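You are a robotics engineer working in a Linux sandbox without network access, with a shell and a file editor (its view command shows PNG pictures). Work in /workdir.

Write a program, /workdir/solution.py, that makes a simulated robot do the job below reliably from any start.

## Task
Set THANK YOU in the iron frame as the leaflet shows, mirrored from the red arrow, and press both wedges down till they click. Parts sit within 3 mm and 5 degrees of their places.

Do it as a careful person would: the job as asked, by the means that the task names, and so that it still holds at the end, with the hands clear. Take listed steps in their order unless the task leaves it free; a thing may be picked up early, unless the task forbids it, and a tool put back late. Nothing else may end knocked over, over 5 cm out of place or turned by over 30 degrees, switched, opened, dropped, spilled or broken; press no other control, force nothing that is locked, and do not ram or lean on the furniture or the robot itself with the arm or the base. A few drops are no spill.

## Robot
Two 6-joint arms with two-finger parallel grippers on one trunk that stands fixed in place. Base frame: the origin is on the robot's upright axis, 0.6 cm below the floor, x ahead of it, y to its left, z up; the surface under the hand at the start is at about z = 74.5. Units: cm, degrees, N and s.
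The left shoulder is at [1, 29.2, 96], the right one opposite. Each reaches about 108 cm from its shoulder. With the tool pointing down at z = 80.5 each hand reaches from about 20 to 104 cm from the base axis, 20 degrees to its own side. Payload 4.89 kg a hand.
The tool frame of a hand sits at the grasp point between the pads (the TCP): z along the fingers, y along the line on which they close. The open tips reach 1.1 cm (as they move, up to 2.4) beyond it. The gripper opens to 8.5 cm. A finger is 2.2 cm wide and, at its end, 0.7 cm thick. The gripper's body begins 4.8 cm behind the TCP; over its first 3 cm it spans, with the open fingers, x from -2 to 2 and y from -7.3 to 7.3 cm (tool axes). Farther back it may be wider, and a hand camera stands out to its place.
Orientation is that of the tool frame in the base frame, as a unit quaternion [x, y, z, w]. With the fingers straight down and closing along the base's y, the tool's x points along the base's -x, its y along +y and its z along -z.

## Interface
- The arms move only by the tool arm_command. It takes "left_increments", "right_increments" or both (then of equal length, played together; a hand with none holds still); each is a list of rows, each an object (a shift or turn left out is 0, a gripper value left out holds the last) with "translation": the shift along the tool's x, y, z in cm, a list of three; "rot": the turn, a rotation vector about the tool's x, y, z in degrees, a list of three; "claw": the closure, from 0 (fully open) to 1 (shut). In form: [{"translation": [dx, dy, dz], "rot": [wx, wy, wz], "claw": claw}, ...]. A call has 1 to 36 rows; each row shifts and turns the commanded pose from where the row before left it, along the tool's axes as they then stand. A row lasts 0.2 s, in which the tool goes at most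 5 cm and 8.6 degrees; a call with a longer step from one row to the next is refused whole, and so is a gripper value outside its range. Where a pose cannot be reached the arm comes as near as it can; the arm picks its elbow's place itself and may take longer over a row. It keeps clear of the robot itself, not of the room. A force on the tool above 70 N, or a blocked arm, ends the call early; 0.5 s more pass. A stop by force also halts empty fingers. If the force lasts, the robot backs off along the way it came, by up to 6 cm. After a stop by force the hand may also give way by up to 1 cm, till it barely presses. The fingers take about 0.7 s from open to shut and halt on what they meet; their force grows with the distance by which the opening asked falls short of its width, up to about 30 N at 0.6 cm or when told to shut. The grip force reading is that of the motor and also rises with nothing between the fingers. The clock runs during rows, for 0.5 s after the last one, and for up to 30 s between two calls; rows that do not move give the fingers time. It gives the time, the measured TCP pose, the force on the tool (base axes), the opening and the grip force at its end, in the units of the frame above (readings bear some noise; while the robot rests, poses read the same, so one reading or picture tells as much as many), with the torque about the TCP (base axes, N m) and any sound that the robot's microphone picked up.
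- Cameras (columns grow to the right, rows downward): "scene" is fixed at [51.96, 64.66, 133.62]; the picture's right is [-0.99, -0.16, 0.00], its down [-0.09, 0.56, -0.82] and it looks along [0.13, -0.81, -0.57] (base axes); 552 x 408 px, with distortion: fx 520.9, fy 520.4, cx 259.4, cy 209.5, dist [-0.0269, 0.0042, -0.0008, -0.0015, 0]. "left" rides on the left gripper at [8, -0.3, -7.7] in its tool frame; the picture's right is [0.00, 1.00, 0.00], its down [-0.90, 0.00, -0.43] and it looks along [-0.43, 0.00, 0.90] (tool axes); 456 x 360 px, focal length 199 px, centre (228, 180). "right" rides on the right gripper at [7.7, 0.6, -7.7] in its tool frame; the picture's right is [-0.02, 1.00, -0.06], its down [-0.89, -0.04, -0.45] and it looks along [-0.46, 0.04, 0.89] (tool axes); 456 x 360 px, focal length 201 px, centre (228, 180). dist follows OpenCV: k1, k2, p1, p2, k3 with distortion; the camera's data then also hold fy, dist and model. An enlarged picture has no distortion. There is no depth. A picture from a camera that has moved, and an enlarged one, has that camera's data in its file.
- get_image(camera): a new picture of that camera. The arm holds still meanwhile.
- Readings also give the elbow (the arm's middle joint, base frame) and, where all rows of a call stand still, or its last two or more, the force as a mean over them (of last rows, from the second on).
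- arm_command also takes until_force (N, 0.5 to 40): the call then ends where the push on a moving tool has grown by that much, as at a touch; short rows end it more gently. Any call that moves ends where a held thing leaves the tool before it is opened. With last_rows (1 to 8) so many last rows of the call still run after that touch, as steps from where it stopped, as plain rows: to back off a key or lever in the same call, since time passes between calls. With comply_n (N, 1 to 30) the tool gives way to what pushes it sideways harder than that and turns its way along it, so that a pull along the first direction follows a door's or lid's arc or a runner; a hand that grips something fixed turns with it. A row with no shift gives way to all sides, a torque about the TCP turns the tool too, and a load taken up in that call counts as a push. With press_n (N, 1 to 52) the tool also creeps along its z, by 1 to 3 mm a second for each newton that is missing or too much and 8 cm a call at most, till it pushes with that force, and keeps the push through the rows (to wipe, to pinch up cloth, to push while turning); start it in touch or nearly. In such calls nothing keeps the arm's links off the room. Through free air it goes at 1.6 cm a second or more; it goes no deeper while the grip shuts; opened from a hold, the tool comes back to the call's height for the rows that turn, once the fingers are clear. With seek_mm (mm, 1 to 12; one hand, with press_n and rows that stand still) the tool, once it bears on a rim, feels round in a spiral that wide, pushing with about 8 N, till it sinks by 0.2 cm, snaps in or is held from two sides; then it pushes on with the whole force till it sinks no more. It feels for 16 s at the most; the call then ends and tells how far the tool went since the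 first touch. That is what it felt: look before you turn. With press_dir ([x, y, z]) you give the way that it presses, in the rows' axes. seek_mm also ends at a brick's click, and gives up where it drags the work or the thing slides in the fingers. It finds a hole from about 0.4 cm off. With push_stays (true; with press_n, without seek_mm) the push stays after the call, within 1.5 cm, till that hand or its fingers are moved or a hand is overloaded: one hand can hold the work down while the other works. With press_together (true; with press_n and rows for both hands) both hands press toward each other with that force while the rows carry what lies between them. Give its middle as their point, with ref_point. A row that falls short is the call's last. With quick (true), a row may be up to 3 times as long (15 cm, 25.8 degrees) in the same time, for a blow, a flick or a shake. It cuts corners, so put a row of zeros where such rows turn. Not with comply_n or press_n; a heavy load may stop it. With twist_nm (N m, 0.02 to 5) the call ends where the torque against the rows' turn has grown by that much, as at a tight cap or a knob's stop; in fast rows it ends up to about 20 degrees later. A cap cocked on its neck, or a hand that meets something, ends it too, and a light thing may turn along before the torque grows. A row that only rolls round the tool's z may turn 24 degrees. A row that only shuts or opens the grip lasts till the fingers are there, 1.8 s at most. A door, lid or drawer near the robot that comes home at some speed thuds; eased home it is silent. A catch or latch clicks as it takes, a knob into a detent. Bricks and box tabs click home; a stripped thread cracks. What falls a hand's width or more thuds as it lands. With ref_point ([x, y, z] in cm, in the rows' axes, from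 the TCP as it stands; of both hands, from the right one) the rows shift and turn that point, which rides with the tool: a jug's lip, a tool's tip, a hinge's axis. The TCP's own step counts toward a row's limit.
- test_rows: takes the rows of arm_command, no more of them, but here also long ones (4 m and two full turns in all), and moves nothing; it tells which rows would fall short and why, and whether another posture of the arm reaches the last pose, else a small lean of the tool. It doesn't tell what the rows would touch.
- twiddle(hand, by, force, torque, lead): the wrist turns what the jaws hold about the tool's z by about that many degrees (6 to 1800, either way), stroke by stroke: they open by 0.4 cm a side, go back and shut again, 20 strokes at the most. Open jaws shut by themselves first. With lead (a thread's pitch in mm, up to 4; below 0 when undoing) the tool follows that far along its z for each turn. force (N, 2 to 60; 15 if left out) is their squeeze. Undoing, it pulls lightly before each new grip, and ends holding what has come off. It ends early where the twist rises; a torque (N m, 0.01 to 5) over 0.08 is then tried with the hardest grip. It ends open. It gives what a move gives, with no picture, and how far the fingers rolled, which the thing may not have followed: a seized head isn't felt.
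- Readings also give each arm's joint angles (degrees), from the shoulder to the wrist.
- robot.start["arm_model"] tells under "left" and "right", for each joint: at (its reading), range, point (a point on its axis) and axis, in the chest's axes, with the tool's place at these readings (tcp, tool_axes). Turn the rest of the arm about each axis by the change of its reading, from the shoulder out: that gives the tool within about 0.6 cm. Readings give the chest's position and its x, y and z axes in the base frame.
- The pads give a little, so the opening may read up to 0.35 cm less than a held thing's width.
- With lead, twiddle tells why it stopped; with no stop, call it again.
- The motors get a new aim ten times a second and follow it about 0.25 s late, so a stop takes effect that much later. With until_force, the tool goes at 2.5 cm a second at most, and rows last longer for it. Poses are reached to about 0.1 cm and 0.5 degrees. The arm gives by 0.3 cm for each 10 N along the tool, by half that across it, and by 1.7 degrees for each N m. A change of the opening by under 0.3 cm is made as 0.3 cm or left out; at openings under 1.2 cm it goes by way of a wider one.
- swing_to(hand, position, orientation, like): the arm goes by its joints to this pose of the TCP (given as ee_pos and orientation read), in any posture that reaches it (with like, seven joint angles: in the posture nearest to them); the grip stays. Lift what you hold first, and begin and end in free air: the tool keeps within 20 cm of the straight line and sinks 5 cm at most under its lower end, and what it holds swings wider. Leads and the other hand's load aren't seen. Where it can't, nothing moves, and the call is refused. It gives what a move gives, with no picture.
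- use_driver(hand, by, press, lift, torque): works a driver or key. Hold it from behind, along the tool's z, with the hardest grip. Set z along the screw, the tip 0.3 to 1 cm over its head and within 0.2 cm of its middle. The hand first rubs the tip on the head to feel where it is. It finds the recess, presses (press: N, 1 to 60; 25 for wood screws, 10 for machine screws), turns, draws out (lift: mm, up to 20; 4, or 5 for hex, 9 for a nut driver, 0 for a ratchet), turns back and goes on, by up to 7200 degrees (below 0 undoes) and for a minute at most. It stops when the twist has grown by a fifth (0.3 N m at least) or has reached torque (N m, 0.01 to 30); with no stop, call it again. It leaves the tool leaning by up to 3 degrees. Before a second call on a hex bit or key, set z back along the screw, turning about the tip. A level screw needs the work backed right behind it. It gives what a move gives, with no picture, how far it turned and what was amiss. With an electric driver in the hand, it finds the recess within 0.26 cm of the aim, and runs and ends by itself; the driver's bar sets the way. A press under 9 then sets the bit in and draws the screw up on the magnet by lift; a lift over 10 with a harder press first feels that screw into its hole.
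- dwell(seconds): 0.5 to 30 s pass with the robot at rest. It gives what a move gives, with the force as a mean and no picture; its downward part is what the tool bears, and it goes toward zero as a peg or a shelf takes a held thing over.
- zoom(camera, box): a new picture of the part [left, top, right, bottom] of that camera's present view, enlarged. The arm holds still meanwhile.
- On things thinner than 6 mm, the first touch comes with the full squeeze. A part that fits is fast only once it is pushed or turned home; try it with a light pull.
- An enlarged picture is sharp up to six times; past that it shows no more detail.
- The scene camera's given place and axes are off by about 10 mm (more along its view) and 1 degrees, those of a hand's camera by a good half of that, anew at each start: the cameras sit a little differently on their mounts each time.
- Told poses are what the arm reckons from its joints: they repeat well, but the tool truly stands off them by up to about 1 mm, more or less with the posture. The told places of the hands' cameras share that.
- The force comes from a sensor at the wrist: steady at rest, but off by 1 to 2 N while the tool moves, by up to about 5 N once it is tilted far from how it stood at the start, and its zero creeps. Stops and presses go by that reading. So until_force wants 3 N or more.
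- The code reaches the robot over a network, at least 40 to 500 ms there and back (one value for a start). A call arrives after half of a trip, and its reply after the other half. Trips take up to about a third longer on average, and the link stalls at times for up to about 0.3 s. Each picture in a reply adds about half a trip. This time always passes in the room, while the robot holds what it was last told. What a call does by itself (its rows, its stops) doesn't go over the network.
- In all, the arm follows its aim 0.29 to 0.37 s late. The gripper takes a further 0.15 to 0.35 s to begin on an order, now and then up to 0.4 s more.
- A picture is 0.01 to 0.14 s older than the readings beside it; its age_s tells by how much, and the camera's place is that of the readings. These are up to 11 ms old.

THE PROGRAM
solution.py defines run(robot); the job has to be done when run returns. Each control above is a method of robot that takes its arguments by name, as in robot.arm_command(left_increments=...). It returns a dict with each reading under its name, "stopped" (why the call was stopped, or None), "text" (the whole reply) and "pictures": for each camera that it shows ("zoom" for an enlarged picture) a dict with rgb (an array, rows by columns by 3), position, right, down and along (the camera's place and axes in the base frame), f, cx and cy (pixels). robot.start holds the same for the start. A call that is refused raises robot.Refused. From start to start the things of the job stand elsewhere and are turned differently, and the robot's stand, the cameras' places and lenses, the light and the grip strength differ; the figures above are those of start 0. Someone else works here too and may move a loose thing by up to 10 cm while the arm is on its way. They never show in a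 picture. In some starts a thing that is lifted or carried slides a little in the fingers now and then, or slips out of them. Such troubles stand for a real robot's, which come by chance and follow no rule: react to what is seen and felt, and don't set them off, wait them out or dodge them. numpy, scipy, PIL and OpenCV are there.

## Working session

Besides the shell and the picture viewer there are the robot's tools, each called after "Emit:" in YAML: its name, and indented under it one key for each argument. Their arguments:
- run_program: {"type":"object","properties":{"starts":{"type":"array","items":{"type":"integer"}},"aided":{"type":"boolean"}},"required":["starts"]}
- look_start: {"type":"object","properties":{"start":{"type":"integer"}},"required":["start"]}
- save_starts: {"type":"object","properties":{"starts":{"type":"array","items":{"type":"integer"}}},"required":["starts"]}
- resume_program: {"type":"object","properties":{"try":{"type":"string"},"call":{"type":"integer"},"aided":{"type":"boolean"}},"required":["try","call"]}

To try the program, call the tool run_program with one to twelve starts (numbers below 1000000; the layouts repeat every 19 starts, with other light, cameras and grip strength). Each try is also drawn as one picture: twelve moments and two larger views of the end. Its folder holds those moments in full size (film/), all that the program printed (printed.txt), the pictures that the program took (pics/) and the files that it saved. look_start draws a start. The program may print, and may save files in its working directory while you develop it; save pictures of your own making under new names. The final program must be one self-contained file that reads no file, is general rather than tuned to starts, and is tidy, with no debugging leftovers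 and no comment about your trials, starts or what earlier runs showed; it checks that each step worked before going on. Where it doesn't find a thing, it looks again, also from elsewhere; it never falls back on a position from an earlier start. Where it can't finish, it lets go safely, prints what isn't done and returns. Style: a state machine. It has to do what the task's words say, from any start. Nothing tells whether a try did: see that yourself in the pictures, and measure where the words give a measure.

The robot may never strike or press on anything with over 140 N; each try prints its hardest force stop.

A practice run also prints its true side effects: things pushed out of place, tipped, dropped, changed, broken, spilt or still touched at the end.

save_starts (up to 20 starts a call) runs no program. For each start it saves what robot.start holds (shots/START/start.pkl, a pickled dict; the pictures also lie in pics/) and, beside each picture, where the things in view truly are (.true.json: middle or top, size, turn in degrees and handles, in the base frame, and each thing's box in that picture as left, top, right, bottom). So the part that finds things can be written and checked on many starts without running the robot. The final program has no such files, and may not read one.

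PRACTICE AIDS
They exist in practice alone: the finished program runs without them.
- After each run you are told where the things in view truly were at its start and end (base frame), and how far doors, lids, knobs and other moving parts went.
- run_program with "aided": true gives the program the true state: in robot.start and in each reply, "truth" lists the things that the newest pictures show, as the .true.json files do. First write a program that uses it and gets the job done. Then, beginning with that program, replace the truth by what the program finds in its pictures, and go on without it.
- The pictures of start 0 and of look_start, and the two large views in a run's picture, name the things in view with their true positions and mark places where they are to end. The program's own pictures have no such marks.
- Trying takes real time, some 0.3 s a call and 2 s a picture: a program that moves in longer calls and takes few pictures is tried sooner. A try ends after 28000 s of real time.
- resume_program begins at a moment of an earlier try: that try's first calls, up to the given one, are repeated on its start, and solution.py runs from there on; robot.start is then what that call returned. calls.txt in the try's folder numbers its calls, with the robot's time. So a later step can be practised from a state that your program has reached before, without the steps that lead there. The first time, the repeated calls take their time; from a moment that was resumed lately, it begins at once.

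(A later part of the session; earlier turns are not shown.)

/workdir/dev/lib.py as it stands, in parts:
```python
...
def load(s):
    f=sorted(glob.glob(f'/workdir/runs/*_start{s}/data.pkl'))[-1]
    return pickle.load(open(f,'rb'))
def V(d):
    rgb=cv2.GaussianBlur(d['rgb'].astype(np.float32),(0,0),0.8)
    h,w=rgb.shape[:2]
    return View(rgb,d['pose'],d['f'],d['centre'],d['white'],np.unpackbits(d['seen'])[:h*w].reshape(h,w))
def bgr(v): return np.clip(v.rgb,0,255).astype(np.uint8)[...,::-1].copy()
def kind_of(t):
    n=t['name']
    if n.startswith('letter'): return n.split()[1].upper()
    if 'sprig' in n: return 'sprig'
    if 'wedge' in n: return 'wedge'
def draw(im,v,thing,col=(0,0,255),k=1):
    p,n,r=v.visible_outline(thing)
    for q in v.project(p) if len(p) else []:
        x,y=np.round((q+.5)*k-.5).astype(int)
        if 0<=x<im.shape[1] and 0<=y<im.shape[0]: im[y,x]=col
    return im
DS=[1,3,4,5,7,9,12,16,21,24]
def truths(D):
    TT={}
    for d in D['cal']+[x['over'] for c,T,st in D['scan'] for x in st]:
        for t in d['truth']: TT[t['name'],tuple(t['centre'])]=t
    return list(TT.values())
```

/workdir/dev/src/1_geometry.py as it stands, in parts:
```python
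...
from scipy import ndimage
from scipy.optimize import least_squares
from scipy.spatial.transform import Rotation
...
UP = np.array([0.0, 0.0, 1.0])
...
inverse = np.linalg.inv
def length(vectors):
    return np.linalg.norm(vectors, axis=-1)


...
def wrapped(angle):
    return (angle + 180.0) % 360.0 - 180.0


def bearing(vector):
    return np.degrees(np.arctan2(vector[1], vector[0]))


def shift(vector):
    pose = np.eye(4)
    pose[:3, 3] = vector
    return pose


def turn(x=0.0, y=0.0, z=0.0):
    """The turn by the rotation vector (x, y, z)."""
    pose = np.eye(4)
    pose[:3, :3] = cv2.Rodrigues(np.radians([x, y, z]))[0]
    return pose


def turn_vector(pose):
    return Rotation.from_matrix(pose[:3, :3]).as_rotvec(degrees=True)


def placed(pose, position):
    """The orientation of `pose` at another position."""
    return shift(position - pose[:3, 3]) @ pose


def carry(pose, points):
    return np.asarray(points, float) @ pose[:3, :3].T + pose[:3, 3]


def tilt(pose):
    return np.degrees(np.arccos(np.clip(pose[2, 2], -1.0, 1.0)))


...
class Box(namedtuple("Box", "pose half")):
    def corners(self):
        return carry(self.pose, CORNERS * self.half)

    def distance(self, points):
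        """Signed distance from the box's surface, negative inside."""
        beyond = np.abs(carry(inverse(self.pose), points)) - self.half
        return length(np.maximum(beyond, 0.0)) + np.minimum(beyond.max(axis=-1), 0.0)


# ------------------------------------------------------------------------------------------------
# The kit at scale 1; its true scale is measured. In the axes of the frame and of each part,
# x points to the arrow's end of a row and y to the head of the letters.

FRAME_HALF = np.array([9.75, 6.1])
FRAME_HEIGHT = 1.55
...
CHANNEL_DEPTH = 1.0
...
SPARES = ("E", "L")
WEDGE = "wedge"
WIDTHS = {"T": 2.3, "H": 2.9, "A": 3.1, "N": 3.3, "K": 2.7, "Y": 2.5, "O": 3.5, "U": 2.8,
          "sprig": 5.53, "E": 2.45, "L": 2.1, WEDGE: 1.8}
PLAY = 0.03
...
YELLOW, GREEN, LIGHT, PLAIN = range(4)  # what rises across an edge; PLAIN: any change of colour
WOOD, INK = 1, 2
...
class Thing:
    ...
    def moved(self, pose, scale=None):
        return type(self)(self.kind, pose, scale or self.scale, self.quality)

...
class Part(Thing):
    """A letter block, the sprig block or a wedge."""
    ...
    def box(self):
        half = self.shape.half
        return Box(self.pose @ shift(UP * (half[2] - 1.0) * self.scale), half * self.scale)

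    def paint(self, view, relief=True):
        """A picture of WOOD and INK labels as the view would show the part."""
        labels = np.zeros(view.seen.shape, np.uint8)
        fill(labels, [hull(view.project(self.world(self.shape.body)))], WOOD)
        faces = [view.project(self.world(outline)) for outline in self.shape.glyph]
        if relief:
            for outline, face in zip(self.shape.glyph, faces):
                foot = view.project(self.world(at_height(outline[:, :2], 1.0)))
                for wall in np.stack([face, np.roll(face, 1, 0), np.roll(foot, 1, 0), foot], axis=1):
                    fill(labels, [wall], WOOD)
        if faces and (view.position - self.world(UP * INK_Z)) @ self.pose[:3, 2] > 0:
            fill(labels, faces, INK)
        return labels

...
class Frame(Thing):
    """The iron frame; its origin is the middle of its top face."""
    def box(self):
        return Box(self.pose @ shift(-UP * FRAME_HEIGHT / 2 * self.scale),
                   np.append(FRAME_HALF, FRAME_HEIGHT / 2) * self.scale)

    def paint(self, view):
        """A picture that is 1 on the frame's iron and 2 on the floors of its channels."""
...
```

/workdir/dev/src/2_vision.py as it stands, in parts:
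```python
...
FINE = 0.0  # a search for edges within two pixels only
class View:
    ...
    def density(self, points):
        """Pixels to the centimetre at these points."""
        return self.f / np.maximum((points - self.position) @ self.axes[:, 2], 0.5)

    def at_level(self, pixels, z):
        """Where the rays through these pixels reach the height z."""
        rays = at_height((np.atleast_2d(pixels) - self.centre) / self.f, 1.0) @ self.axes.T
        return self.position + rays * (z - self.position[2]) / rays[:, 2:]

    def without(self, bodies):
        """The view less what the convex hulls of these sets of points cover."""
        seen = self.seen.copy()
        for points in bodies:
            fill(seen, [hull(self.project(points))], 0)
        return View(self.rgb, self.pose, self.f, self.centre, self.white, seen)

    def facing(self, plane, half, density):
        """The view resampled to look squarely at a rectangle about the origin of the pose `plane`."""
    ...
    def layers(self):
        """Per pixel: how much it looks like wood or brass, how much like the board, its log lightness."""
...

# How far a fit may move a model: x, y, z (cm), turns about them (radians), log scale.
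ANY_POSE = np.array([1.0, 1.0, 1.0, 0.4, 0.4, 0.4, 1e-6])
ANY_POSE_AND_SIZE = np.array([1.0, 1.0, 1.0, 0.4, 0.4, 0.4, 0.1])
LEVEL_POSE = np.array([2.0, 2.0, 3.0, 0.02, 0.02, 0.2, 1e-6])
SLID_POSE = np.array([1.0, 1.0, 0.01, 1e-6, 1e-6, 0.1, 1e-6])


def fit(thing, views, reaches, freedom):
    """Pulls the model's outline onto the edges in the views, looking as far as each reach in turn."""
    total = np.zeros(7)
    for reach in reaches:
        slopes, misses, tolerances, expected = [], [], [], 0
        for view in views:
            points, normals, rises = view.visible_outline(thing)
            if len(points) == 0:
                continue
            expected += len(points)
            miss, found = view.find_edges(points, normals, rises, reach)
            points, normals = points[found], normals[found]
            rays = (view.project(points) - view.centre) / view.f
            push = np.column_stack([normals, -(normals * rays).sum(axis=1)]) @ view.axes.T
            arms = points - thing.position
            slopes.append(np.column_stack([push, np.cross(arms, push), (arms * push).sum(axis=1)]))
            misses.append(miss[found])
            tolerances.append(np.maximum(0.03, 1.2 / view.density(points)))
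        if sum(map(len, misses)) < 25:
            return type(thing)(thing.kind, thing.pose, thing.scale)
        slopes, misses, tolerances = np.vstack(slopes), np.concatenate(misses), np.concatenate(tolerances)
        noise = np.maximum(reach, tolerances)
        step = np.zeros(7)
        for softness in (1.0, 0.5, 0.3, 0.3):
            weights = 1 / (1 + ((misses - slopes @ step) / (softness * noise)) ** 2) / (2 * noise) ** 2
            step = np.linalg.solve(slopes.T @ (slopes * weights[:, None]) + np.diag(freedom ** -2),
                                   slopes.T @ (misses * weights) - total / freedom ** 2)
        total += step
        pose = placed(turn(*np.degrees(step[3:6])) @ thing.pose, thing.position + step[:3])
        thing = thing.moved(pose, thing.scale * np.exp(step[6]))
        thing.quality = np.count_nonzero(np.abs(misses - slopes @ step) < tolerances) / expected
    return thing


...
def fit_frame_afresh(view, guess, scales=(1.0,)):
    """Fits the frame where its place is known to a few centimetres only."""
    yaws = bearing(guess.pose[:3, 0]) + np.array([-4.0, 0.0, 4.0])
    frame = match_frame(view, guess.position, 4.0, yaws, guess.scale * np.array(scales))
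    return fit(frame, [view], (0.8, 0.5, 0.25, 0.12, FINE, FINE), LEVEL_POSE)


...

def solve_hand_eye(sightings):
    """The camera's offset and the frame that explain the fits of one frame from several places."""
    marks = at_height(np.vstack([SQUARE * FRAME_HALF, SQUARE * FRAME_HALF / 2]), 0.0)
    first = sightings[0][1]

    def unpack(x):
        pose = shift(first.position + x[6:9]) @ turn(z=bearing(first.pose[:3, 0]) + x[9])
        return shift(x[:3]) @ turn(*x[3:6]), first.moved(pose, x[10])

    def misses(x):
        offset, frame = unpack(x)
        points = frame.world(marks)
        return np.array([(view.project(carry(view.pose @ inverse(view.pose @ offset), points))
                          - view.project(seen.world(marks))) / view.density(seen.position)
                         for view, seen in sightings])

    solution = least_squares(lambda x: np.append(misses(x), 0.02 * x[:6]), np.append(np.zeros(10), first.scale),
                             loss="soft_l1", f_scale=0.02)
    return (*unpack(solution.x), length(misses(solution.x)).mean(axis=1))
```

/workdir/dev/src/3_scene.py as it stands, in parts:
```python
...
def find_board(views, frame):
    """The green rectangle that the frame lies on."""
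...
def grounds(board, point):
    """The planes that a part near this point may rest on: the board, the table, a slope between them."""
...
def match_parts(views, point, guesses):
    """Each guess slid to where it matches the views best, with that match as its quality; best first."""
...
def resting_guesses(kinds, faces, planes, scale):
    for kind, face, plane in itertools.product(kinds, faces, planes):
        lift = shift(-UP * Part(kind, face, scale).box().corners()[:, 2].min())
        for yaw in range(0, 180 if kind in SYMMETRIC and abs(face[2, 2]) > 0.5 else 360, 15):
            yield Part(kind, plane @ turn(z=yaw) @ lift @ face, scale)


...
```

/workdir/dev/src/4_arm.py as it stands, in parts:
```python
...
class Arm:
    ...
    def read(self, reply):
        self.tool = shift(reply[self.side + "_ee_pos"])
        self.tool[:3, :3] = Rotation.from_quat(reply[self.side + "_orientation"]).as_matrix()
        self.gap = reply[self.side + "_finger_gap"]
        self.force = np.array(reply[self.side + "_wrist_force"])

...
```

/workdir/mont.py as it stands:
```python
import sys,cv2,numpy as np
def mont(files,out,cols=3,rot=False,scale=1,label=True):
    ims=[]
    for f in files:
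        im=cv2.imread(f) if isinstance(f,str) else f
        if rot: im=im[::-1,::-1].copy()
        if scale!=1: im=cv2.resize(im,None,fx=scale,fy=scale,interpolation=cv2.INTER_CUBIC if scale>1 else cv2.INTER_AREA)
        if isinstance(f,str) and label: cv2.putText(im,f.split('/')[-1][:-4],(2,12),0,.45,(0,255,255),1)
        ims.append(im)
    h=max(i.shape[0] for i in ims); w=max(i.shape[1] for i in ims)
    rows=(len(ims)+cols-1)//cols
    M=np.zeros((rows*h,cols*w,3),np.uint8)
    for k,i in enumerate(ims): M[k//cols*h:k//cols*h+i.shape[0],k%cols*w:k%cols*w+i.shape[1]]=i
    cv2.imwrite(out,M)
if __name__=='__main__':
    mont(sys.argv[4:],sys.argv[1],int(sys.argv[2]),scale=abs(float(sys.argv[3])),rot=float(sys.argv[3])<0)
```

```bash
cd /workdir && cat > tmp/a.py <<'EOF'
exec(open('/workdir/dev/lib.py').read())
def mismatch(part,view):
    labels=part.paint(view)
    k=max(1,int(.25*view.density(part.position)))
    ring=cv2.dilate(labels,np.ones((2*k+1,2*k+1),np.uint8))>0
    y,g=view.layers[...,YELLOW],view.layers[...,GREEN]
    isy=np.clip(2*y-1,0,1)
    wrong=np.where(labels==WOOD,np.maximum(np.clip(1-2*y,0,1),g),np.where(labels==INK,np.maximum(y,g),isy*ring))*view.seen
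    return wrong.sum()/max(1,((labels>0)*view.seen).sum())
def differ(a,b):
    if a.kind!=b.kind: return True
    return all(length(turn_vector(inverse(a.pose)@b.pose@turn(z=z)))>25 for z in ((0,180) if a.kind in SYMMETRIC else (0,)))
res=[]
for s in map(int,sys.argv[2:]):
    D=load(s); fr=Frame('frame',*D['frame'])
    allv=[V(x['over']) for c,T,st in D['scan'] for x in st]
    b=find_board(allv,fr); rng=np.random.default_rng(s)
    for c,T,st in D['scan']:
      for i,t in T.items():
        k=kind_of(t)
        if not k: continue
        p=np.array([*(t['centre'][:2]+rng.uniform(-.7,.7,2)),b.pose[2,3]+1.6])
        views=[V(x['parts'][i]) for x in st]
        t0=time.time()
        G=list(resting_guesses(WIDTHS,[np.eye(4)],grounds(b,p),fr.scale))+list(resting_guesses([WEDGE],OTHER_FACES[:3],grounds(b,p),fr.scale))
        M=match_parts(views,p,G); t1=time.time()
        R=[]
        for m in M:
            if all(differ(m,r) for r in R): R.append(m)
            if len(R)==6: break
        F=[fit(m,views,(.5,.35,.25,.15,.1),ANY_POSE_AND_SIZE if m.kind in SPARES else ANY_POSE) for m in R]
        N=[[fit(f,[v],(.15,.08,FINE),np.array([.1,.1,.1,.005,.005,.005,1e-6])) for v in views] for f in F]
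        A=[np.mean([mismatch(n,v) for n,v in zip(ns,views)]) for ns in N]; Q=[np.mean([n.quality for n in ns]) for ns in N]
        o=np.argsort(A); f=F[o[0]]; r=([i for i in o if differ(F[i],f)]+[o[-1]])[0]
        dy=wrapped(bearing(f.pose[:3,0])-t['yaw']); 
        if k in SYMMETRIC: dy=(dy+90)%180-90
        if t['tilt']>60: dy=0
        ok=f.kind==k and abs(dy)<8 and abs(tilt(f.pose)-t['tilt'])<8
        res.append(dict(s=s,k=k,ok=ok,rank=o[0],a=A[o[0]],a2=A[r],k1=f.kind,k2=F[r].kind,q=Q[o[0]],q2=max([Q[i] for i in o if differ(F[i],f)]+[0]),e=f.box().pose[:3,3]-t['centre'],dy=dy,dt=tilt(f.pose)-t['tilt'],tilt=t['tilt'],t=(t1-t0,time.time()-t1),ims=[draw(bgr(v),v,n) for v,n in zip(views,N[o[0]])]))
pickle.dump(res,open(sys.argv[1],'wb'))
EOF
cat > tmp/b.py <<'EOF'
exec(open('/workdir/dev/lib.py').read())
R=pickle.load(open('tmp/r1.pkl','rb'))+pickle.load(open('tmp/r2.pkl','rb'))
print(len(R),sum(r['ok'] for r in R),'time',np.mean([r['t'] for r in R],0))
for key in('a','q','dy','dt','rank'): print(key,np.percentile([abs(r[key]) for r in R if r['ok']],(0,10,50,90,97,100)).round(3).tolist())
print('e',np.percentile([np.abs(r['e']) for r in R if r['ok']],(50,90,100),axis=0).round(2).tolist())
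ims=[]
for r in R:
    if not r['ok'] or r['a']>.06 or r['a2']-r['a']<.03 or abs(r['dt'])>3:
        print(r['s'],r['k'],r['ok'],r['rank'],r['k1'],r['k2'],'a %.3f/%.3f q %.2f/%.2f dt %.1f'%(r['a'],r['a2'],r['q'],r['q2'],r['dt']),r['tilt']); 
        if r['k']!='O' or not r['ok']: ims+=r['ims']
mont(ims[:24],'tmp/m.png',6,False,.6)
EOF
python3 tmp/a.py tmp/r1.pkl 1 3 4 5 7 & python3 tmp/a.py tmp/r2.pkl 9 12 16 21 24; wait; python3 tmp/b.py
```

```text
130 128 time [0.95 0.19]
a [0.009, 0.023, 0.031, 0.044, 0.064, 0.109]
q [0.312, 0.678, 0.833, 0.922, 0.935, 0.972]
dy [0.0, 0.044, 0.36, 0.983, 1.312, 1.511]
dt [0.077, 0.196, 0.556, 1.699, 3.028, 5.434]
rank [0.0, 0.0, 0.0, 1.0, 4.0, 5.0]
e [[0.07, 0.07, 0.07], [0.17, 0.16, 0.14], [0.29, 0.29, 0.21]]
1 wedge True 0 wedge wedge a 0.038/0.072 q 0.60/0.60 dt 3.9 0
1 wedge False 0 wedge wedge a 0.043/0.049 q 0.29/0.78 dt 175.8 0
3 O True 2 O O a 0.053/0.072 q 0.82/0.55 dt 1.0 0
3 wedge False 0 wedge wedge a 0.050/0.100 q 0.48/0.35 dt 8.0 0
3 N True 0 N K a 0.109/0.192 q 0.75/0.44 dt 0.6 0
4 wedge True 3 wedge wedge a 0.075/0.087 q 0.39/0.38 dt 1.7 0
4 wedge True 2 wedge wedge a 0.009/0.024 q 0.69/0.56 dt -3.1 90
5 O True 0 O O a 0.027/0.050 q 0.63/0.70 dt 0.2 0
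5 wedge True 4 wedge wedge a 0.018/0.024 q 0.68/0.65 dt 0.2 90
7 wedge True 4 wedge wedge a 0.060/0.074 q 0.62/0.54 dt 1.4 0
7 wedge True 0 wedge wedge a 0.053/0.065 q 0.77/0.61 dt 0.6 0
9 wedge True 1 wedge wedge a 0.043/0.050 q 0.90/0.59 dt 1.3 0
12 wedge True 0 wedge wedge a 0.015/0.037 q 0.79/0.55 dt -0.6 90
12 wedge True 2 wedge wedge a 0.041/0.064 q 0.77/0.51 dt 1.0 0
16 O True 1 O O a 0.032/0.056 q 0.82/0.58 dt 0.3 0
16 wedge True 0 wedge wedge a 0.059/0.114 q 0.60/0.38 dt 3.0 0
16 wedge True 5 wedge wedge a 0.067/0.086 q 0.86/0.55 dt 2.0 0
21 O True 0 O O a 0.034/0.043 q 0.93/0.60 dt -0.1 18
21 wedge True 2 wedge wedge a 0.094/0.097 q 0.42/0.23 dt 4.4 0
24 wedge True 1 wedge wedge a 0.063/0.083 q 0.31/0.14 dt 5.4 0
24 wedge True 1 wedge wedge a 0.020/0.021 q 0.65/0.62 dt -0.9 90
```

View /workdir/tmp/m.png

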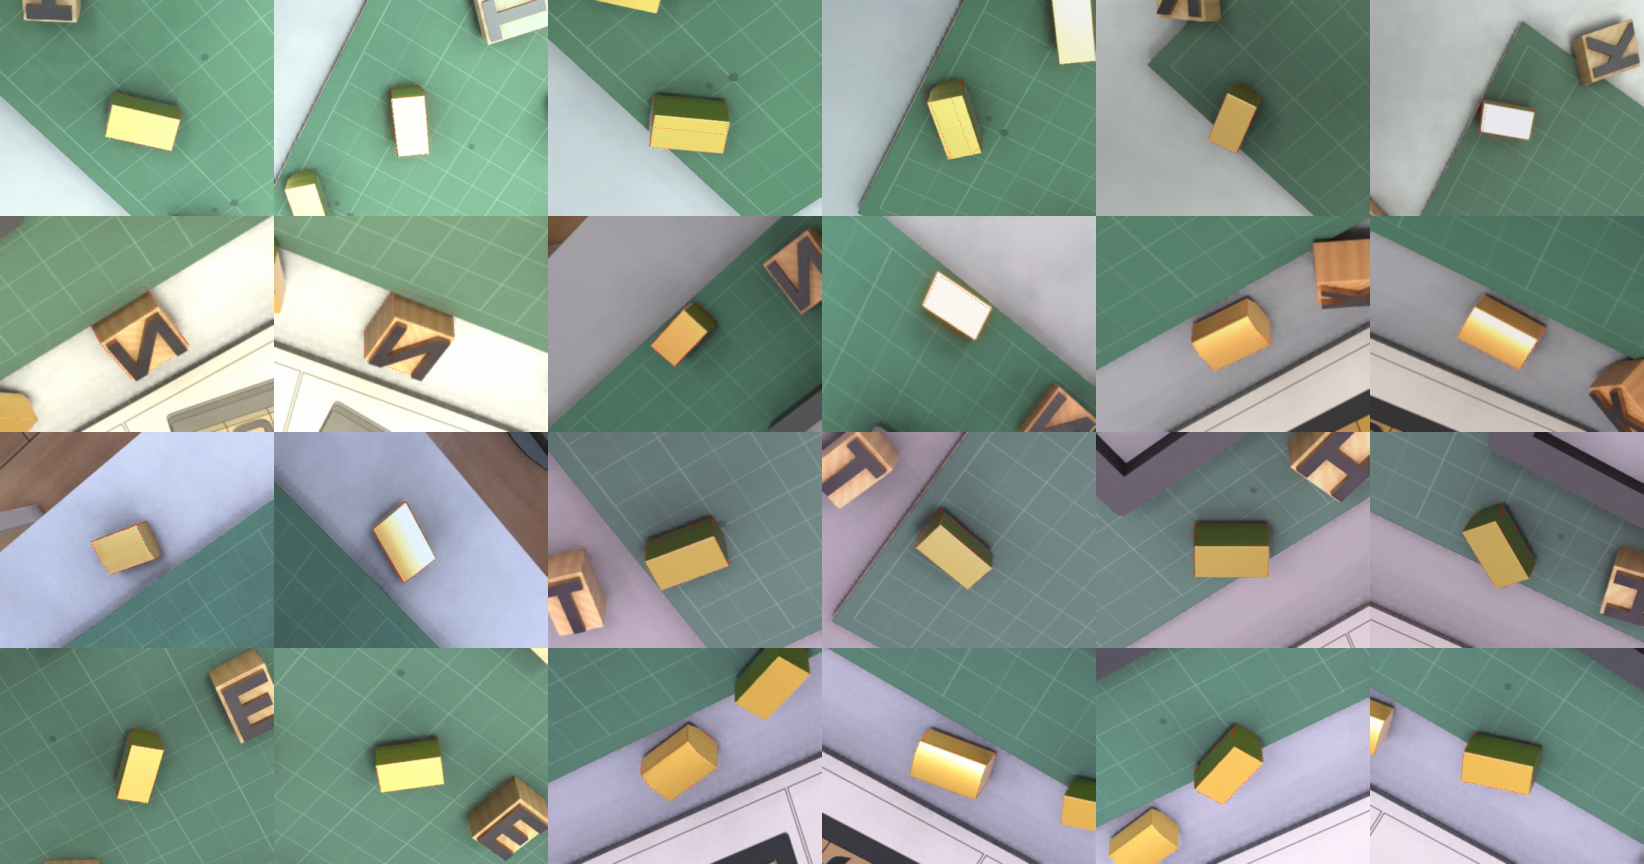

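```bash
cd /workdir && cat > tmp/a.py <<'EOF'
exec(open('/workdir/dev/lib.py').read())
ims=[]
for s in (1,5,16):
    D=load(s)
    for d in D['leaf']: ims.append(bgr(V(d)))
mont(ims,'/workdir/tmp/m.png',4,False,.85)
EOF
python3 tmp/a.py
```

```text
(no output)
```

View /workdir/tmp/m.png

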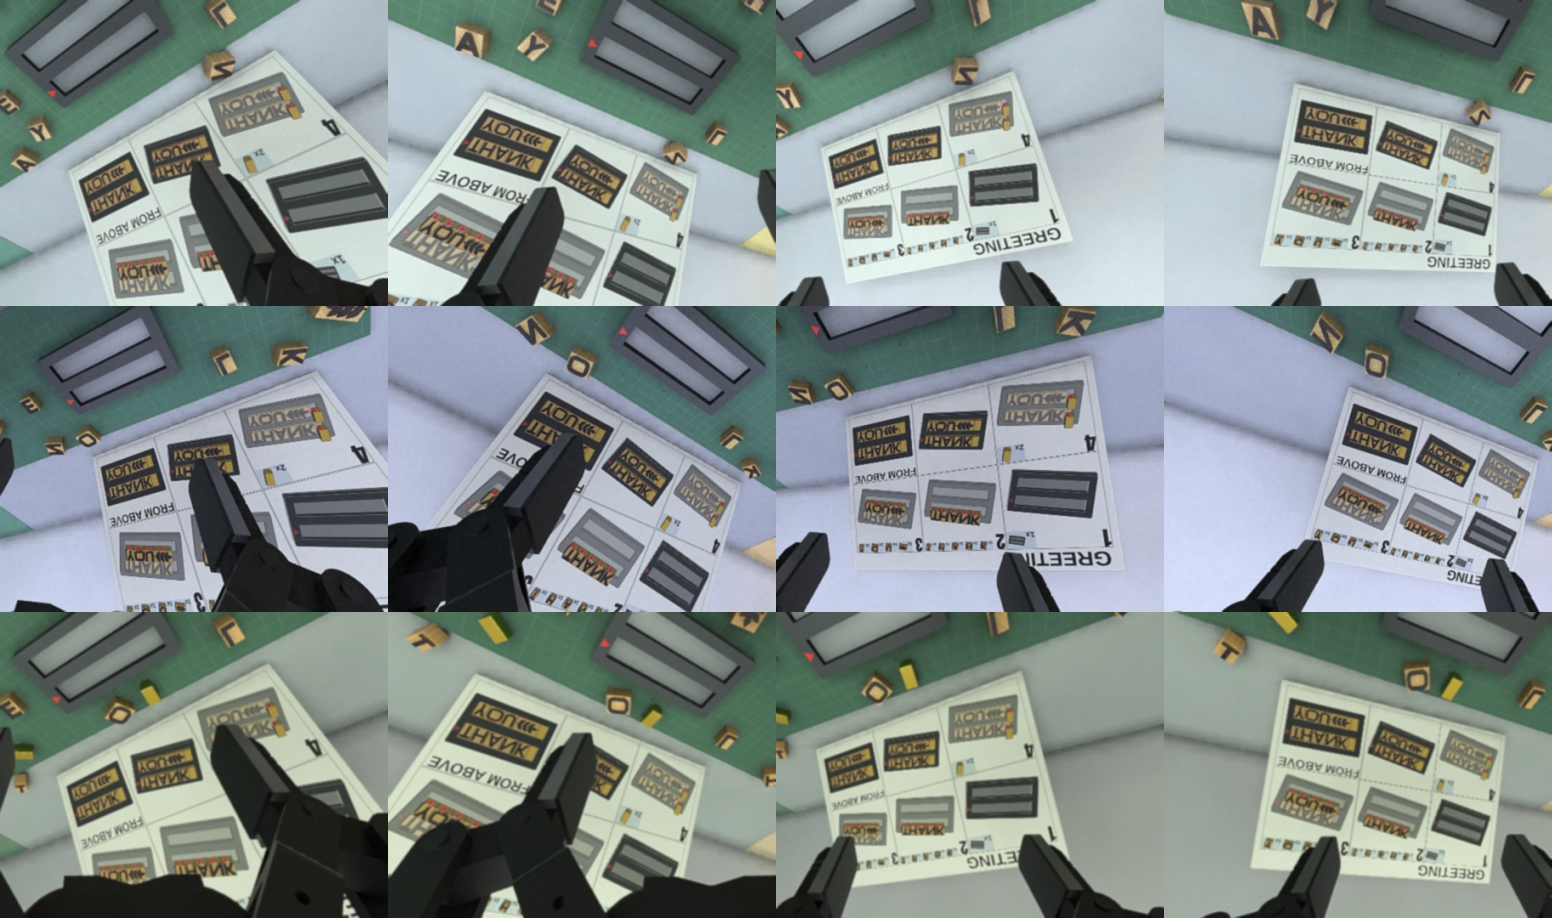

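```bash
cd /workdir && sed -i 's/from scipy.optimize import least_squares/from scipy.optimize import least_squares, minimize/' dev/src/1_geometry.py && cat > tmp/a.py <<'EOF'
exec(open('/workdir/dev/lib.py').read())
def find_leaflet(views, board):
    """The leaning card behind the board: the plane on which two views agree about its print."""
    half, density = (36.0, 15.0), 2.0

    def card(distance, yaw, lean):
        return (board.pose @ shift([0.0, board.half[1] + distance, -board.half[2]]) @ turn(z=yaw)
                @ turn(x=90.0 - lean) @ shift([0.0, half[1], 0.0]))

    def shared_print(place):
        flats = [view.facing(card(*place), half, density) for view in views]
        both = cv2.erode(flats[0].seen * flats[1].seen, np.ones((5, 5)))
        first, second = (ndimage.gaussian_laplace(flat.layers[..., LIGHT], 1.2) * both for flat in flats)
        return first * second / (1e-6 + np.sqrt((first ** 2).sum() * (second ** 2).sum()))

    place = max(itertools.product(np.arange(-4.0, 20.0), range(-15, 16, 3), (22.0, 27.0, 32.0)),
                key=lambda place: shared_print(place).sum())
    place = minimize(lambda place: -shared_print(place).sum(), place, method="Nelder-Mead",
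                     options={"initial_simplex": place + np.eye(4, 3), "xatol": 0.05}).x
    shares = np.cumsum(shared_print(place).sum(axis=0))
    left, right = (np.argmax(shares > share * shares[-1]) / density - half[0] for share in (0.03, 0.97))
    print(place,shares[-1].round(2),left,right,right-left,end=' ')
    return Box(card(*place) @ shift([(left + right) / 2, 0.0, -5.0]), np.array([(right - left) / 2 + 4.0, half[1] + 1.0, 5.0]))
ims=[]
for s in DS:
    D=load(s); fr=Frame('frame',*D['frame'])
    b=find_board([V(x['over']) for c,T,st in D['scan'] for x in st],fr)
    views=[V(d) for d in D['leaf'][2:]]; t0=time.time()
    L=find_leaflet(views,b)
    t=[t for t in truths(D) if 'leaflet' in t['name']][0]
    P=shift(t['centre'])@turn(z=t['yaw']); foot=carry(P,[0,-t['size'][1]/2,-t['size'][2]/2])
    print(s,'true foot in L',carry(inverse(L.pose),foot),t['size'],round(bearing(L.pose[:3,0]),1),t['yaw'],round(time.time()-t0,1))
    ims.append(bgr(views[0].facing(L.pose@shift([0,0,5]),L.half[:2],8)))
mont(ims,'/workdir/tmp/m.png',4,False,1)
EOF
python3 tmp/a.py
```

```text
[ 5.37 -0.02 30.04] 0.98 -19.5 19.0 38.5 1 true foot in L [  0.32 -14.86   4.86] [42.0, 19.3, 26.5] -76.3 -76.0 5.0
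[ 6.25 -0.55 29.47] 0.94 -20.0 18.5 38.5 3 true foot in L [  0.86 -14.97   4.93] [42.0, 19.3, 26.5] -85.2 -84.0 5.2
[ 5.64  1.94 29.81] 0.97 -19.0 20.5 39.5 4 true foot in L [ -0.22 -14.95   4.85] [42.0, 19.3, 26.5] -91.7 -92.0 5.6
[ 3.41  1.92 30.  ] 0.96 -26.0 13.0 39.0 5 true foot in L [ -0.01 -14.82   4.66] [42.0, 19.3, 26.5] -118.7 -119.0 6.2
[ 5.6   0.71 30.98] 0.96 -19.5 19.5 39.0 7 true foot in L [ -0.13 -14.7    4.47] [42.0, 19.3, 26.5] -89.0 -90.0 5.2
[ 3.2   1.23 30.22] 0.97 -23.5 16.0 39.5 9 true foot in L [ -0.08 -14.79   4.65] [42.0, 19.3, 26.5] -86.5 -86.0 5.4
[ 5.3   0.94 30.89] 0.96 -19.5 19.5 39.0 12 true foot in L [  0.03 -14.84   4.49] [42.0, 19.3, 26.5] -103.4 -104.0 4.8
[ 3.98  2.84 31.04] 0.96 -18.0 21.5 39.5 16 true foot in L [  0.42 -14.8    4.65] [42.0, 19.3, 26.5] -83.3 -83.0 5.1
[ 5.51  0.02 29.17] 0.97 -22.0 17.0 39.0 21 true foot in L [  0.19 -15.03   4.94] [42.0, 19.3, 26.5] -95.6 -95.0 5.8
[ 4.04  1.53 30.44] 0.96 -26.0 13.5 39.5 24 true foot in L [ -0.18 -15.08   4.78] [42.0, 19.3, 26.5] -119.1 -119.0 6.5
```

View /workdir/tmp/m.png

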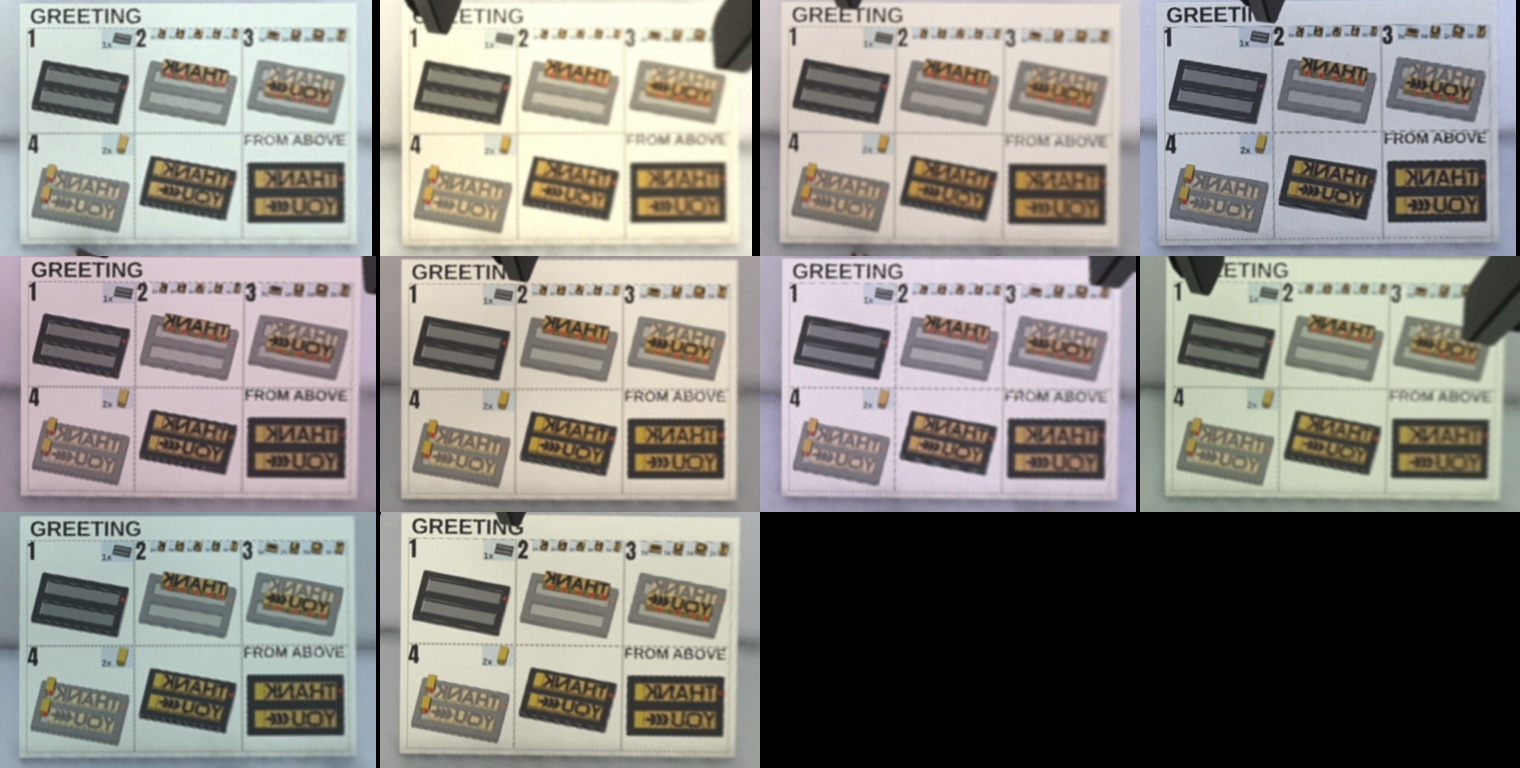

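```bash
cd /workdir && python3 - <<'EOF'
p='dev/src/2_vision.py'; s=open(p).read()
a=s.index("# How far a fit may move"); b=s.index("def fit(thing")
s=s[:a]+'''# How far a fit may move a model: x, y, z (cm), turns about them (radians), log scale.
ANY_POSE = np.array([1.0, 1.0, 1.0, 0.4, 0.4, 0.4, 1e-6])
LEVEL_POSE = np.array([2.0, 2.0, 3.0, 0.02, 0.02, 0.2, 1e-6])
RESTING_POSE = np.array([1.0, 1.0, 0.1, 1e-6, 1e-6, 0.3, 1e-6])
HELD_POSE = np.array([1.0, 0.1, 1.0, 0.002, 0.4, 0.02, 1e-6])  # in the tool's axes
NEARBY_POSE = np.array([0.1, 0.1, 0.05, 0.002, 0.002, 0.02, 1e-6])
ANY_SIZE = np.array([0.0, 0.0, 0.0, 0.0, 0.0, 0.0, 0.1])
FAR_REACHES = (0.6, 0.45, 0.3, 0.2, 0.1, FINE, FINE)
NEAR_REACHES = (0.2, 0.1, FINE, FINE)


'''+s[b:]
s=s.replace("def fit(thing, views, reaches, freedom):","def fit(thing, views, reaches, freedom, axes=np.eye(3)):")
s=s.replace("slopes.append(np.column_stack([push, np.cross(arms, push), (arms * push).sum(axis=1)]))","slopes.append(np.column_stack([push @ axes, np.cross(arms, push) @ axes, (arms * push).sum(axis=1)]))")
s=s.replace("pose = placed(turn(*np.degrees(step[3:6])) @ thing.pose, thing.position + step[:3])","pose = placed(turn(*np.degrees(axes @ step[3:6])) @ thing.pose, thing.position + axes @ step[:3])")
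s=s.replace("return fit(frame, [view], (0.8, 0.5, 0.25, 0.12, FINE, FINE), LEVEL_POSE)","return fit(frame, [view], (0.8,) + FAR_REACHES, LEVEL_POSE)")
s=s.replace('''def solve_hand_eye(sightings):''','''def solve_hand_eye(sightings, scale_known):''')
s=s.replace('''    solution = least_squares(lambda x: np.append(misses(x), 0.02 * x[:6]), np.append(np.zeros(10), first.scale),
                             loss="soft_l1", f_scale=0.02)''','''    restraint = np.array([0.02] * 6 + [0.0] * 4 + [100.0 * scale_known])
    solution = least_squares(lambda x: np.append(misses(x), restraint * x), np.zeros(11), loss="soft_l1", f_scale=0.02)''')
s=s.replace("first.moved(pose, x[10])","first.moved(pose, first.scale + x[10])")
open(p,'w').write(s)
p='dev/src/1_geometry.py'; s=open(p).read()
s=s.replace('WEDGE = "wedge"\n','WEDGE = "wedge"\nSYMMETRIC = ("H", "N", "O", WEDGE)  # the same after half a turn\n')
s=s.replace('''    def paint(self, view, relief=True):''','''    def twins(self):
        """The poses in which the part looks the same."""
        return [self.pose @ turn(z=z) for z in ((0, 180) if self.kind in SYMMETRIC else (0,))]

    def angle_to(self, pose):
        return min(length(turn_vector(inverse(twin) @ pose)) for twin in self.twins())

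    def paint(self, view, relief=True):''')
open(p,'w').write(s)
EOF
cat > dev/src/3_scene.py <<'EOF'


# ------------------------------------------------------------------------------------------------
# Finding the board, the leaflet and the parts

BOARD_THICKNESS = 0.78
LEAFLET_LEAN = 30.0
EDGE_SLOPE = 20.0  # of a part that lies across the board's edge
UPRIGHT = (np.eye(4),)
SIDEWAYS = (turn(y=90), turn(y=-90), turn(x=90), turn(x=-90))
UPSIDE_DOWN = (turn(x=180),)
GOOD_MATCH, FAIR_MATCH, CLEAR_LEAD = 0.12, 0.22, 0.025  # in terms of `mismatch`


def mosaic(views, plane, half, density):
    """The mean of the views' layers on a rectangle, and a view that looks squarely at it."""
    flats = [view.facing(plane, half, density) for view in views]
    seen = np.array([flat.seen for flat in flats])
    layers = (np.array([flat.layers for flat in flats]) * seen[..., None]).sum(axis=0)
    flats[0].seen = seen.max(axis=0)
    return layers / np.maximum(seen.sum(axis=0, dtype=np.float32), 1)[..., None], flats[0]


def find_board(views, frame):
    """The green rectangle that the frame lies on."""
    plane = frame.pose @ shift(-UP * FRAME_HEIGHT * frame.scale)
    layers, flat = mosaic(views, plane, (60.0, 35.0), 4.0)
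    iron = ndimage.binary_dilation(frame.paint(flat), iterations=8)
    patches, _ = ndimage.label(ndimage.binary_opening((layers[..., GREEN] > 0.5) | iron, iterations=4))
    pixels = np.argwhere((patches == np.median(patches[iron])) & ~iron)[:, ::-1]
    if len(pixels) < np.count_nonzero(iron):
        return None
    points = flat.at_level(pixels, plane[2, 3])
    _, _, yaw = cv2.minAreaRect(points[:, :2].astype(np.float32))
    axes = turn(z=bearing(plane[:3, 0]) + (yaw - bearing(plane[:3, 0]) + 45.0) % 90.0 - 45.0)
    low, high = np.percentile(carry(inverse(axes), points), (0.1, 99.9), axis=0)
    low, high = low - (0.15, 0.15, BOARD_THICKNESS), high + (0.15, 0.15, 0.0)
    return Box(axes @ shift((low + high) / 2), (high - low) / 2)


def find_leaflet(views, board):
    """The card that leans behind the board: the plane on which two views agree about its print."""
    half, density = (40.0, 15.0), 2.0

    def card(distance, yaw, lean):
        return (board.pose @ shift([0.0, board.half[1] + distance, -board.half[2]]) @ turn(z=yaw)
                @ turn(x=90.0 - lean) @ shift([0.0, half[1], 0.0]))

    def shared_print(place):
        flats = [view.facing(card(*place), half, density) for view in views]
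        both = cv2.erode(flats[0].seen * flats[1].seen, np.ones((5, 5)))
        first, second = (ndimage.gaussian_laplace(flat.layers[..., LIGHT], 1.2) * both for flat in flats)
        return first * second / (1e-6 + np.sqrt((first ** 2).sum() * (second ** 2).sum()))

    place = max(itertools.product(range(-6, 20), range(-24, 25, 3), [LEAFLET_LEAN]),
                key=lambda place: shared_print(place).sum())
    place = minimize(lambda place: -shared_print(place).sum(), place, method="Nelder-Mead",
                     options={"initial_simplex": place + np.eye(4, 3), "xatol": 0.05}).x
    shares = np.cumsum(shared_print(place).sum(axis=0))
    if shares[-1] < 0.6:
        return None
    left, right = (np.argmax(shares > share * shares[-1]) / density - half[0] for share in (0.03, 0.97))
    return Box(card(*place) @ shift([(left + right) / 2, 0.0, -4.0]),
               np.array([(right - left) / 2 + 3.0, half[1] + 0.5, 4.0]))


def grounds(board, frame, point):
    """The planes that a part near this point may rest on: table, board, frame, or a slope between them."""
    planes = []
    for box in (frame.box(), board):
        local = carry(inverse(box.pose), point)
        beyond = np.abs(local[:2]) - box.half[:2]
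        middle = box.pose @ shift([local[0], local[1], 0.0])
        slopes = [np.eye(3)[axis] * np.sign(local[axis]) for axis in range(2) if -1.0 < beyond[axis] and beyond.max() < 3.0]
        if beyond.max() < 0.8:
            planes.append(middle @ shift(UP * box.half[2]))
            if box is not board:
                planes.append(middle @ shift(UP * (box.half[2] - CHANNEL_DEPTH * frame.scale)))
                middle = middle @ shift(UP * 0.4)
                slopes = np.vstack([np.eye(3)[:2], -np.eye(3)[:2]])
        planes += [middle @ turn(*np.cross(UP, outward) * EDGE_SLOPE) for outward in slopes]
        if beyond.max() < -0.8:
            return planes
    return planes + [middle @ shift(-UP * board.half[2])]


def resting(kind, scale, face):
    """The pose of a part that rests on the plane z = 0, turned by `face`."""
    return shift(-UP * Part(kind, face, scale).box().corners()[:, 2].min()) @ face


def resting_guesses(kinds, faces, planes, scale):
    for kind, face, plane in itertools.product(kinds, faces, planes):
        pose = resting(kind, scale, face)
        for yaw in range(0, 180 if kind in SYMMETRIC else 360, 15):
            yield Part(kind, plane @ turn(z=yaw) @ pose, scale)


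def match_parts(views, point, guesses):
    """Each guess slid to where it matches the views best; the best ones first."""
    density, size, reach = 6.0, 4.0, 2.0
    pairs, matches = [], []
    for view in views:
        flat = view.facing(shift(point), (size + reach,) * 2, density)
        yellow, green = flat.layers[..., YELLOW], flat.layers[..., GREEN]
        plain = 1 - yellow - green
        evidence = cv2.merge([yellow - 1.3 * green - plain, 0.45 * plain - 0.6 * yellow - 1.1 * green])
        pairs.append((evidence * flat.seen[..., None], view.facing(shift(point), (size,) * 2, density)))
    for guess in guesses:
        scores = 0.0
        for evidence, small in pairs:
            stencil = np.float32(guess.paint(small, relief=False)[..., None] == (WOOD, INK))
            scores += cv2.matchTemplate(evidence, stencil, cv2.TM_CCORR)
        _, score, _, (column, row) = cv2.minMaxLoc(scores)
        offset = [column / density - reach, reach - row / density, 0.0]
        matches.append((score, guess.moved(shift(offset) @ guess.pose)))
    return [part for _, part in sorted(matches, key=lambda match: -match[0])]


def isolated(view, part, others):
    """The view without the other parts, save where this one hides them."""
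    distance = length(part.position - view.position)
    nearer = [length(other.position - view.position) < distance for other in others]
    bodies = [other.box().corners() for other in others]
    alone = view.without(bodies)
    alone.seen |= view.without(itertools.compress(bodies, nearer)).seen & (part.paint(view) > 0)
    return alone


def mismatch(part, view):
    """How badly the part explains the view: the share of wrong pixels, and some for edges not found."""
    part = fit(part, [view], NEAR_REACHES, NEARBY_POSE)
    labels = part.paint(view)
    shown = np.count_nonzero(labels * view.seen)
    if shown <= 0.3 * np.count_nonzero(labels):
        return 1.0
    rim = cv2.dilate(labels, np.ones((2 * int(0.25 * view.density(part.position)) + 1,) * 2)) > 0
    yellow, green = view.layers[..., YELLOW], view.layers[..., GREEN]
    wrong = np.choose(labels, [np.maximum(2 * yellow - 1, 0) * rim, np.maximum(1 - 2 * yellow, green),
                               np.maximum(yellow, green)])
    return (wrong * view.seen).sum() / shown + 0.15 * (1 - part.quality)


def distinct(parts, angle):
    """Those of the parts that differ from all before them in kind or by more than this angle."""
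    kept = []
    for part in parts:
        if all(part.kind != other.kind or part.angle_to(other.pose) > angle for other in kept):
            kept.append(part)
            yield part


def recognise(views, point, guesses, others):
    """The guess that fits the views best, its mismatch, and its lead over the next different one."""
    rated = {}
    for guess in itertools.islice(distinct(match_parts(views, point, guesses), 19.0), 14):
        level = np.abs(guess.pose[2, :3]).max() > 0.999
        freedom = (RESTING_POSE if level else ANY_POSE) + ANY_SIZE * (guess.kind in SPARES)
        part = fit(guess, [isolated(view, guess, others) for view in views], FAR_REACHES[:-2], freedom)
        if not level or np.abs(part.pose[2, :3]).max() < np.cos(np.radians(4.0)):
            rated[part] = np.mean([mismatch(part, isolated(view, part, others)) for view in views])
    best, rival = (list(distinct(sorted(rated, key=rated.get), 35.0)) + [None, None])[:2]
    return best, rated.get(best, 1.0), rated.get(rival, 1.0) - rated.get(best, 1.0)


class Spots:
    """A map of what looks like parts within a rectangle."""
    DENSITY = 4.0
    LEAST = 0.25

    def __init__(self, views, area, board, frame):
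        self.area = area
        layers, self.flat = mosaic(views, area.pose, area.half[:2] + 6.0, self.DENSITY)
        rows, columns = np.indices(self.flat.seen.shape)
        self.points = self.flat.at_level(np.column_stack([columns.ravel(), rows.ravel()]), area.pose[2, 3])
        self.points = self.points.reshape(*rows.shape, 3)
        open_board = (board.plan_distance(self.points) < -2.0) & (frame.box().plan_distance(self.points) > 2.0)
        yellow = ndimage.grey_closing(np.maximum(2 * layers[..., YELLOW] - 1, 0), size=7)
        self.cover = ndimage.white_tophat(np.where(open_board, 1 - layers[..., GREEN], yellow) * self.flat.seen, size=40)

    def strength(self):
        return ndimage.gaussian_filter(self.cover, 0.8 * self.DENSITY)

    def lacks(self, part):
        """Whether the map shows that nothing is where this part was."""
        near = (length((self.points - part.position)[..., :2]) < 0.6) & (self.flat.seen > 0)
        return self.area.plan_distance(part.position) < 0 and near.any() and self.strength()[near].max() < self.LEAST

    def tick_off(self, box):
        self.cover[box.plan_distance(self.points) < 0.7] = 0.0

    def plainest(self):
        """The middle of the plainest spot that is not yet ticked off, or None."""
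        strength = self.strength() * (self.area.plan_distance(self.points) < 0)
        if strength.max() < self.LEAST:
            return None
        peak = self.points.reshape(-1, 3)[strength.argmax()]
        weights = self.cover * (length(self.points - peak) < 2.5)
        return np.average(self.points.reshape(-1, 3), axis=0, weights=weights.ravel())
EOF
python3 - <<'EOF'
p='/workdir/dev/src/1_geometry.py'; s=open(p).read()
s=s.replace('''        return length(np.maximum(beyond, 0.0)) + np.minimum(beyond.max(axis=-1), 0.0)
''','''        return length(np.maximum(beyond, 0.0)) + np.minimum(beyond.max(axis=-1), 0.0)

    def plan_distance(self, points):
        """The same as seen from above: the box counts as endless along its most upright axis."""
        endless = np.where(np.arange(3) == np.abs(self.pose[2, :3]).argmax(), 1e3, self.half)
        return Box(self.pose, endless).distance(points)
''')
open(p,'w').write(s)
EOF
cat > tmp/a.py <<'EOF'
exec(open('/workdir/dev/lib.py').read())
res=[]
for s in map(int,sys.argv[2:]):
    D=load(s); fr=Frame('frame',*D['frame'])
    allv=[V(x['over']) for c,T,st in D['scan'] for x in st]
    b=find_board(allv,fr); L=find_leaflet([V(d) for d in D['leaf'][2:]],b)
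    sp=Spots([v.without([L.corners()[1::2]]) for v in allv],Box(b.pose@shift([0,0,1.6]),b.half+5),b,fr)
    items=[(t,[V(x['parts'][i]) for x in st]) for c,T,st in D['scan'] for i,t in T.items() if kind_of(t)]
    found=[]
    while (p:=sp.plainest()) is not None:
        t,views=min(items,key=lambda x:length((x[0]['centre']-p)[:2])); d=length((t['centre']-p)[:2]); st=sp.strength().max()
        sp.tick_off(Box(shift(p),np.ones(3)*.5))
        if d>2.2: print(s,'ghost',carry(inverse(b.pose),p),round(d,1)); continue
        k=kind_of(t); t0=time.time(); pl=grounds(b,fr,p)
        G=[*resting_guesses(WIDTHS,UPRIGHT,pl,fr.scale),*resting_guesses([WEDGE],SIDEWAYS+UPSIDE_DOWN,pl,fr.scale)]
        f,a,lead=recognise(views,p,G,found); found.append(f); sp.tick_off(f.box())
        dy=wrapped(bearing(f.pose[:3,0])-t['yaw']); 
        if k in SYMMETRIC: dy=(dy+90)%180-90
        if t['tilt']>60: dy=0
        ok=f.kind==k and abs(dy)<8 and abs(tilt(f.pose)-t['tilt'])<8
        res.append(dict(s=s,k=k,ok=ok,rank=d,a=a,a2=a+lead,k1=f.kind,k2='',q=f.quality,q2=0,e=f.box().pose[:3,3]-t['centre'],dy=dy,dt=tilt(f.pose)-t['tilt'],tilt=t['tilt'],t=(time.time()-t0,),ims=[draw(bgr(v),v,f) for v in views]))
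pickle.dump(res,open(sys.argv[1],'wb'))
EOF
sed -i "s/r\['a'\]>.06/r['a']>.12/; s/<.03 or/<.025 or/; s/r\['rank'\],r\['k1'\]/round(r['rank'],1),r['k1']/" tmp/b.py
python3 tmp/a.py tmp/r1.pkl 1 3 4 5 7 & python3 tmp/a.py tmp/r2.pkl 9 12 16 21 24; wait; python3 tmp/b.py
```

```text
130 128 time [0.95 0.19]
a [0.009, 0.023, 0.031, 0.044, 0.064, 0.109]
q [0.312, 0.678, 0.833, 0.922, 0.935, 0.972]
dy [0.0, 0.044, 0.36, 0.983, 1.312, 1.511]
dt [0.077, 0.196, 0.556, 1.699, 3.028, 5.434]
rank [0.0, 0.0, 0.0, 1.0, 4.0, 5.0]
e [[0.07, 0.07, 0.07], [0.17, 0.16, 0.14], [0.29, 0.29, 0.21]]
1 wedge True 0 wedge wedge a 0.038/0.072 q 0.60/0.60 dt 3.9 0
1 wedge False 0 wedge wedge a 0.043/0.049 q 0.29/0.78 dt 175.8 0
3 O True 2 O O a 0.053/0.072 q 0.82/0.55 dt 1.0 0
3 wedge False 0 wedge wedge a 0.050/0.100 q 0.48/0.35 dt 8.0 0
4 wedge True 3 wedge wedge a 0.075/0.087 q 0.39/0.38 dt 1.7 0
4 wedge True 2 wedge wedge a 0.009/0.024 q 0.69/0.56 dt -3.1 90
5 O True 0 O O a 0.027/0.050 q 0.63/0.70 dt 0.2 0
5 wedge True 4 wedge wedge a 0.018/0.024 q 0.68/0.65 dt 0.2 90
7 wedge True 4 wedge wedge a 0.060/0.074 q 0.62/0.54 dt 1.4 0
7 wedge True 0 wedge wedge a 0.053/0.065 q 0.77/0.61 dt 0.6 0
9 wedge True 1 wedge wedge a 0.043/0.050 q 0.90/0.59 dt 1.3 0
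12 wedge True 0 wedge wedge a 0.015/0.037 q 0.79/0.55 dt -0.6 90
12 wedge True 2 wedge wedge a 0.041/0.064 q 0.77/0.51 dt 1.0 0
16 O True 1 O O a 0.032/0.056 q 0.82/0.58 dt 0.3 0
16 wedge True 0 wedge wedge a 0.059/0.114 q 0.60/0.38 dt 3.0 0
16 wedge True 5 wedge wedge a 0.067/0.086 q 0.86/0.55 dt 2.0 0
21 O True 0 O O a 0.034/0.043 q 0.93/0.60 dt -0.1 18
21 wedge True 2 wedge wedge a 0.094/0.097 q 0.42/0.23 dt 4.4 0
24 wedge True 1 wedge wedge a 0.063/0.083 q 0.31/0.14 dt 5.4 0
24 wedge True 1 wedge wedge a 0.020/0.021 q 0.65/0.62 dt -0.9 90Traceback (most recent call last):
  File "/workdir/tmp/a.py", line 16, in <module>
    f,a,lead=recognise(views,p,G,found); found.append(f); sp.tick_off(f.box())
                                                                      ^^^^^
AttributeError: 'NoneType' object has no attribute 'box'
Traceback (most recent call last):
  File "/workdir/tmp/a.py", line 16, in <module>
    f,a,lead=recognise(views,p,G,found); found.append(f); sp.tick_off(f.box())
                                                                      ^^^^^
AttributeError: 'NoneType' object has no attribute 'box'
```

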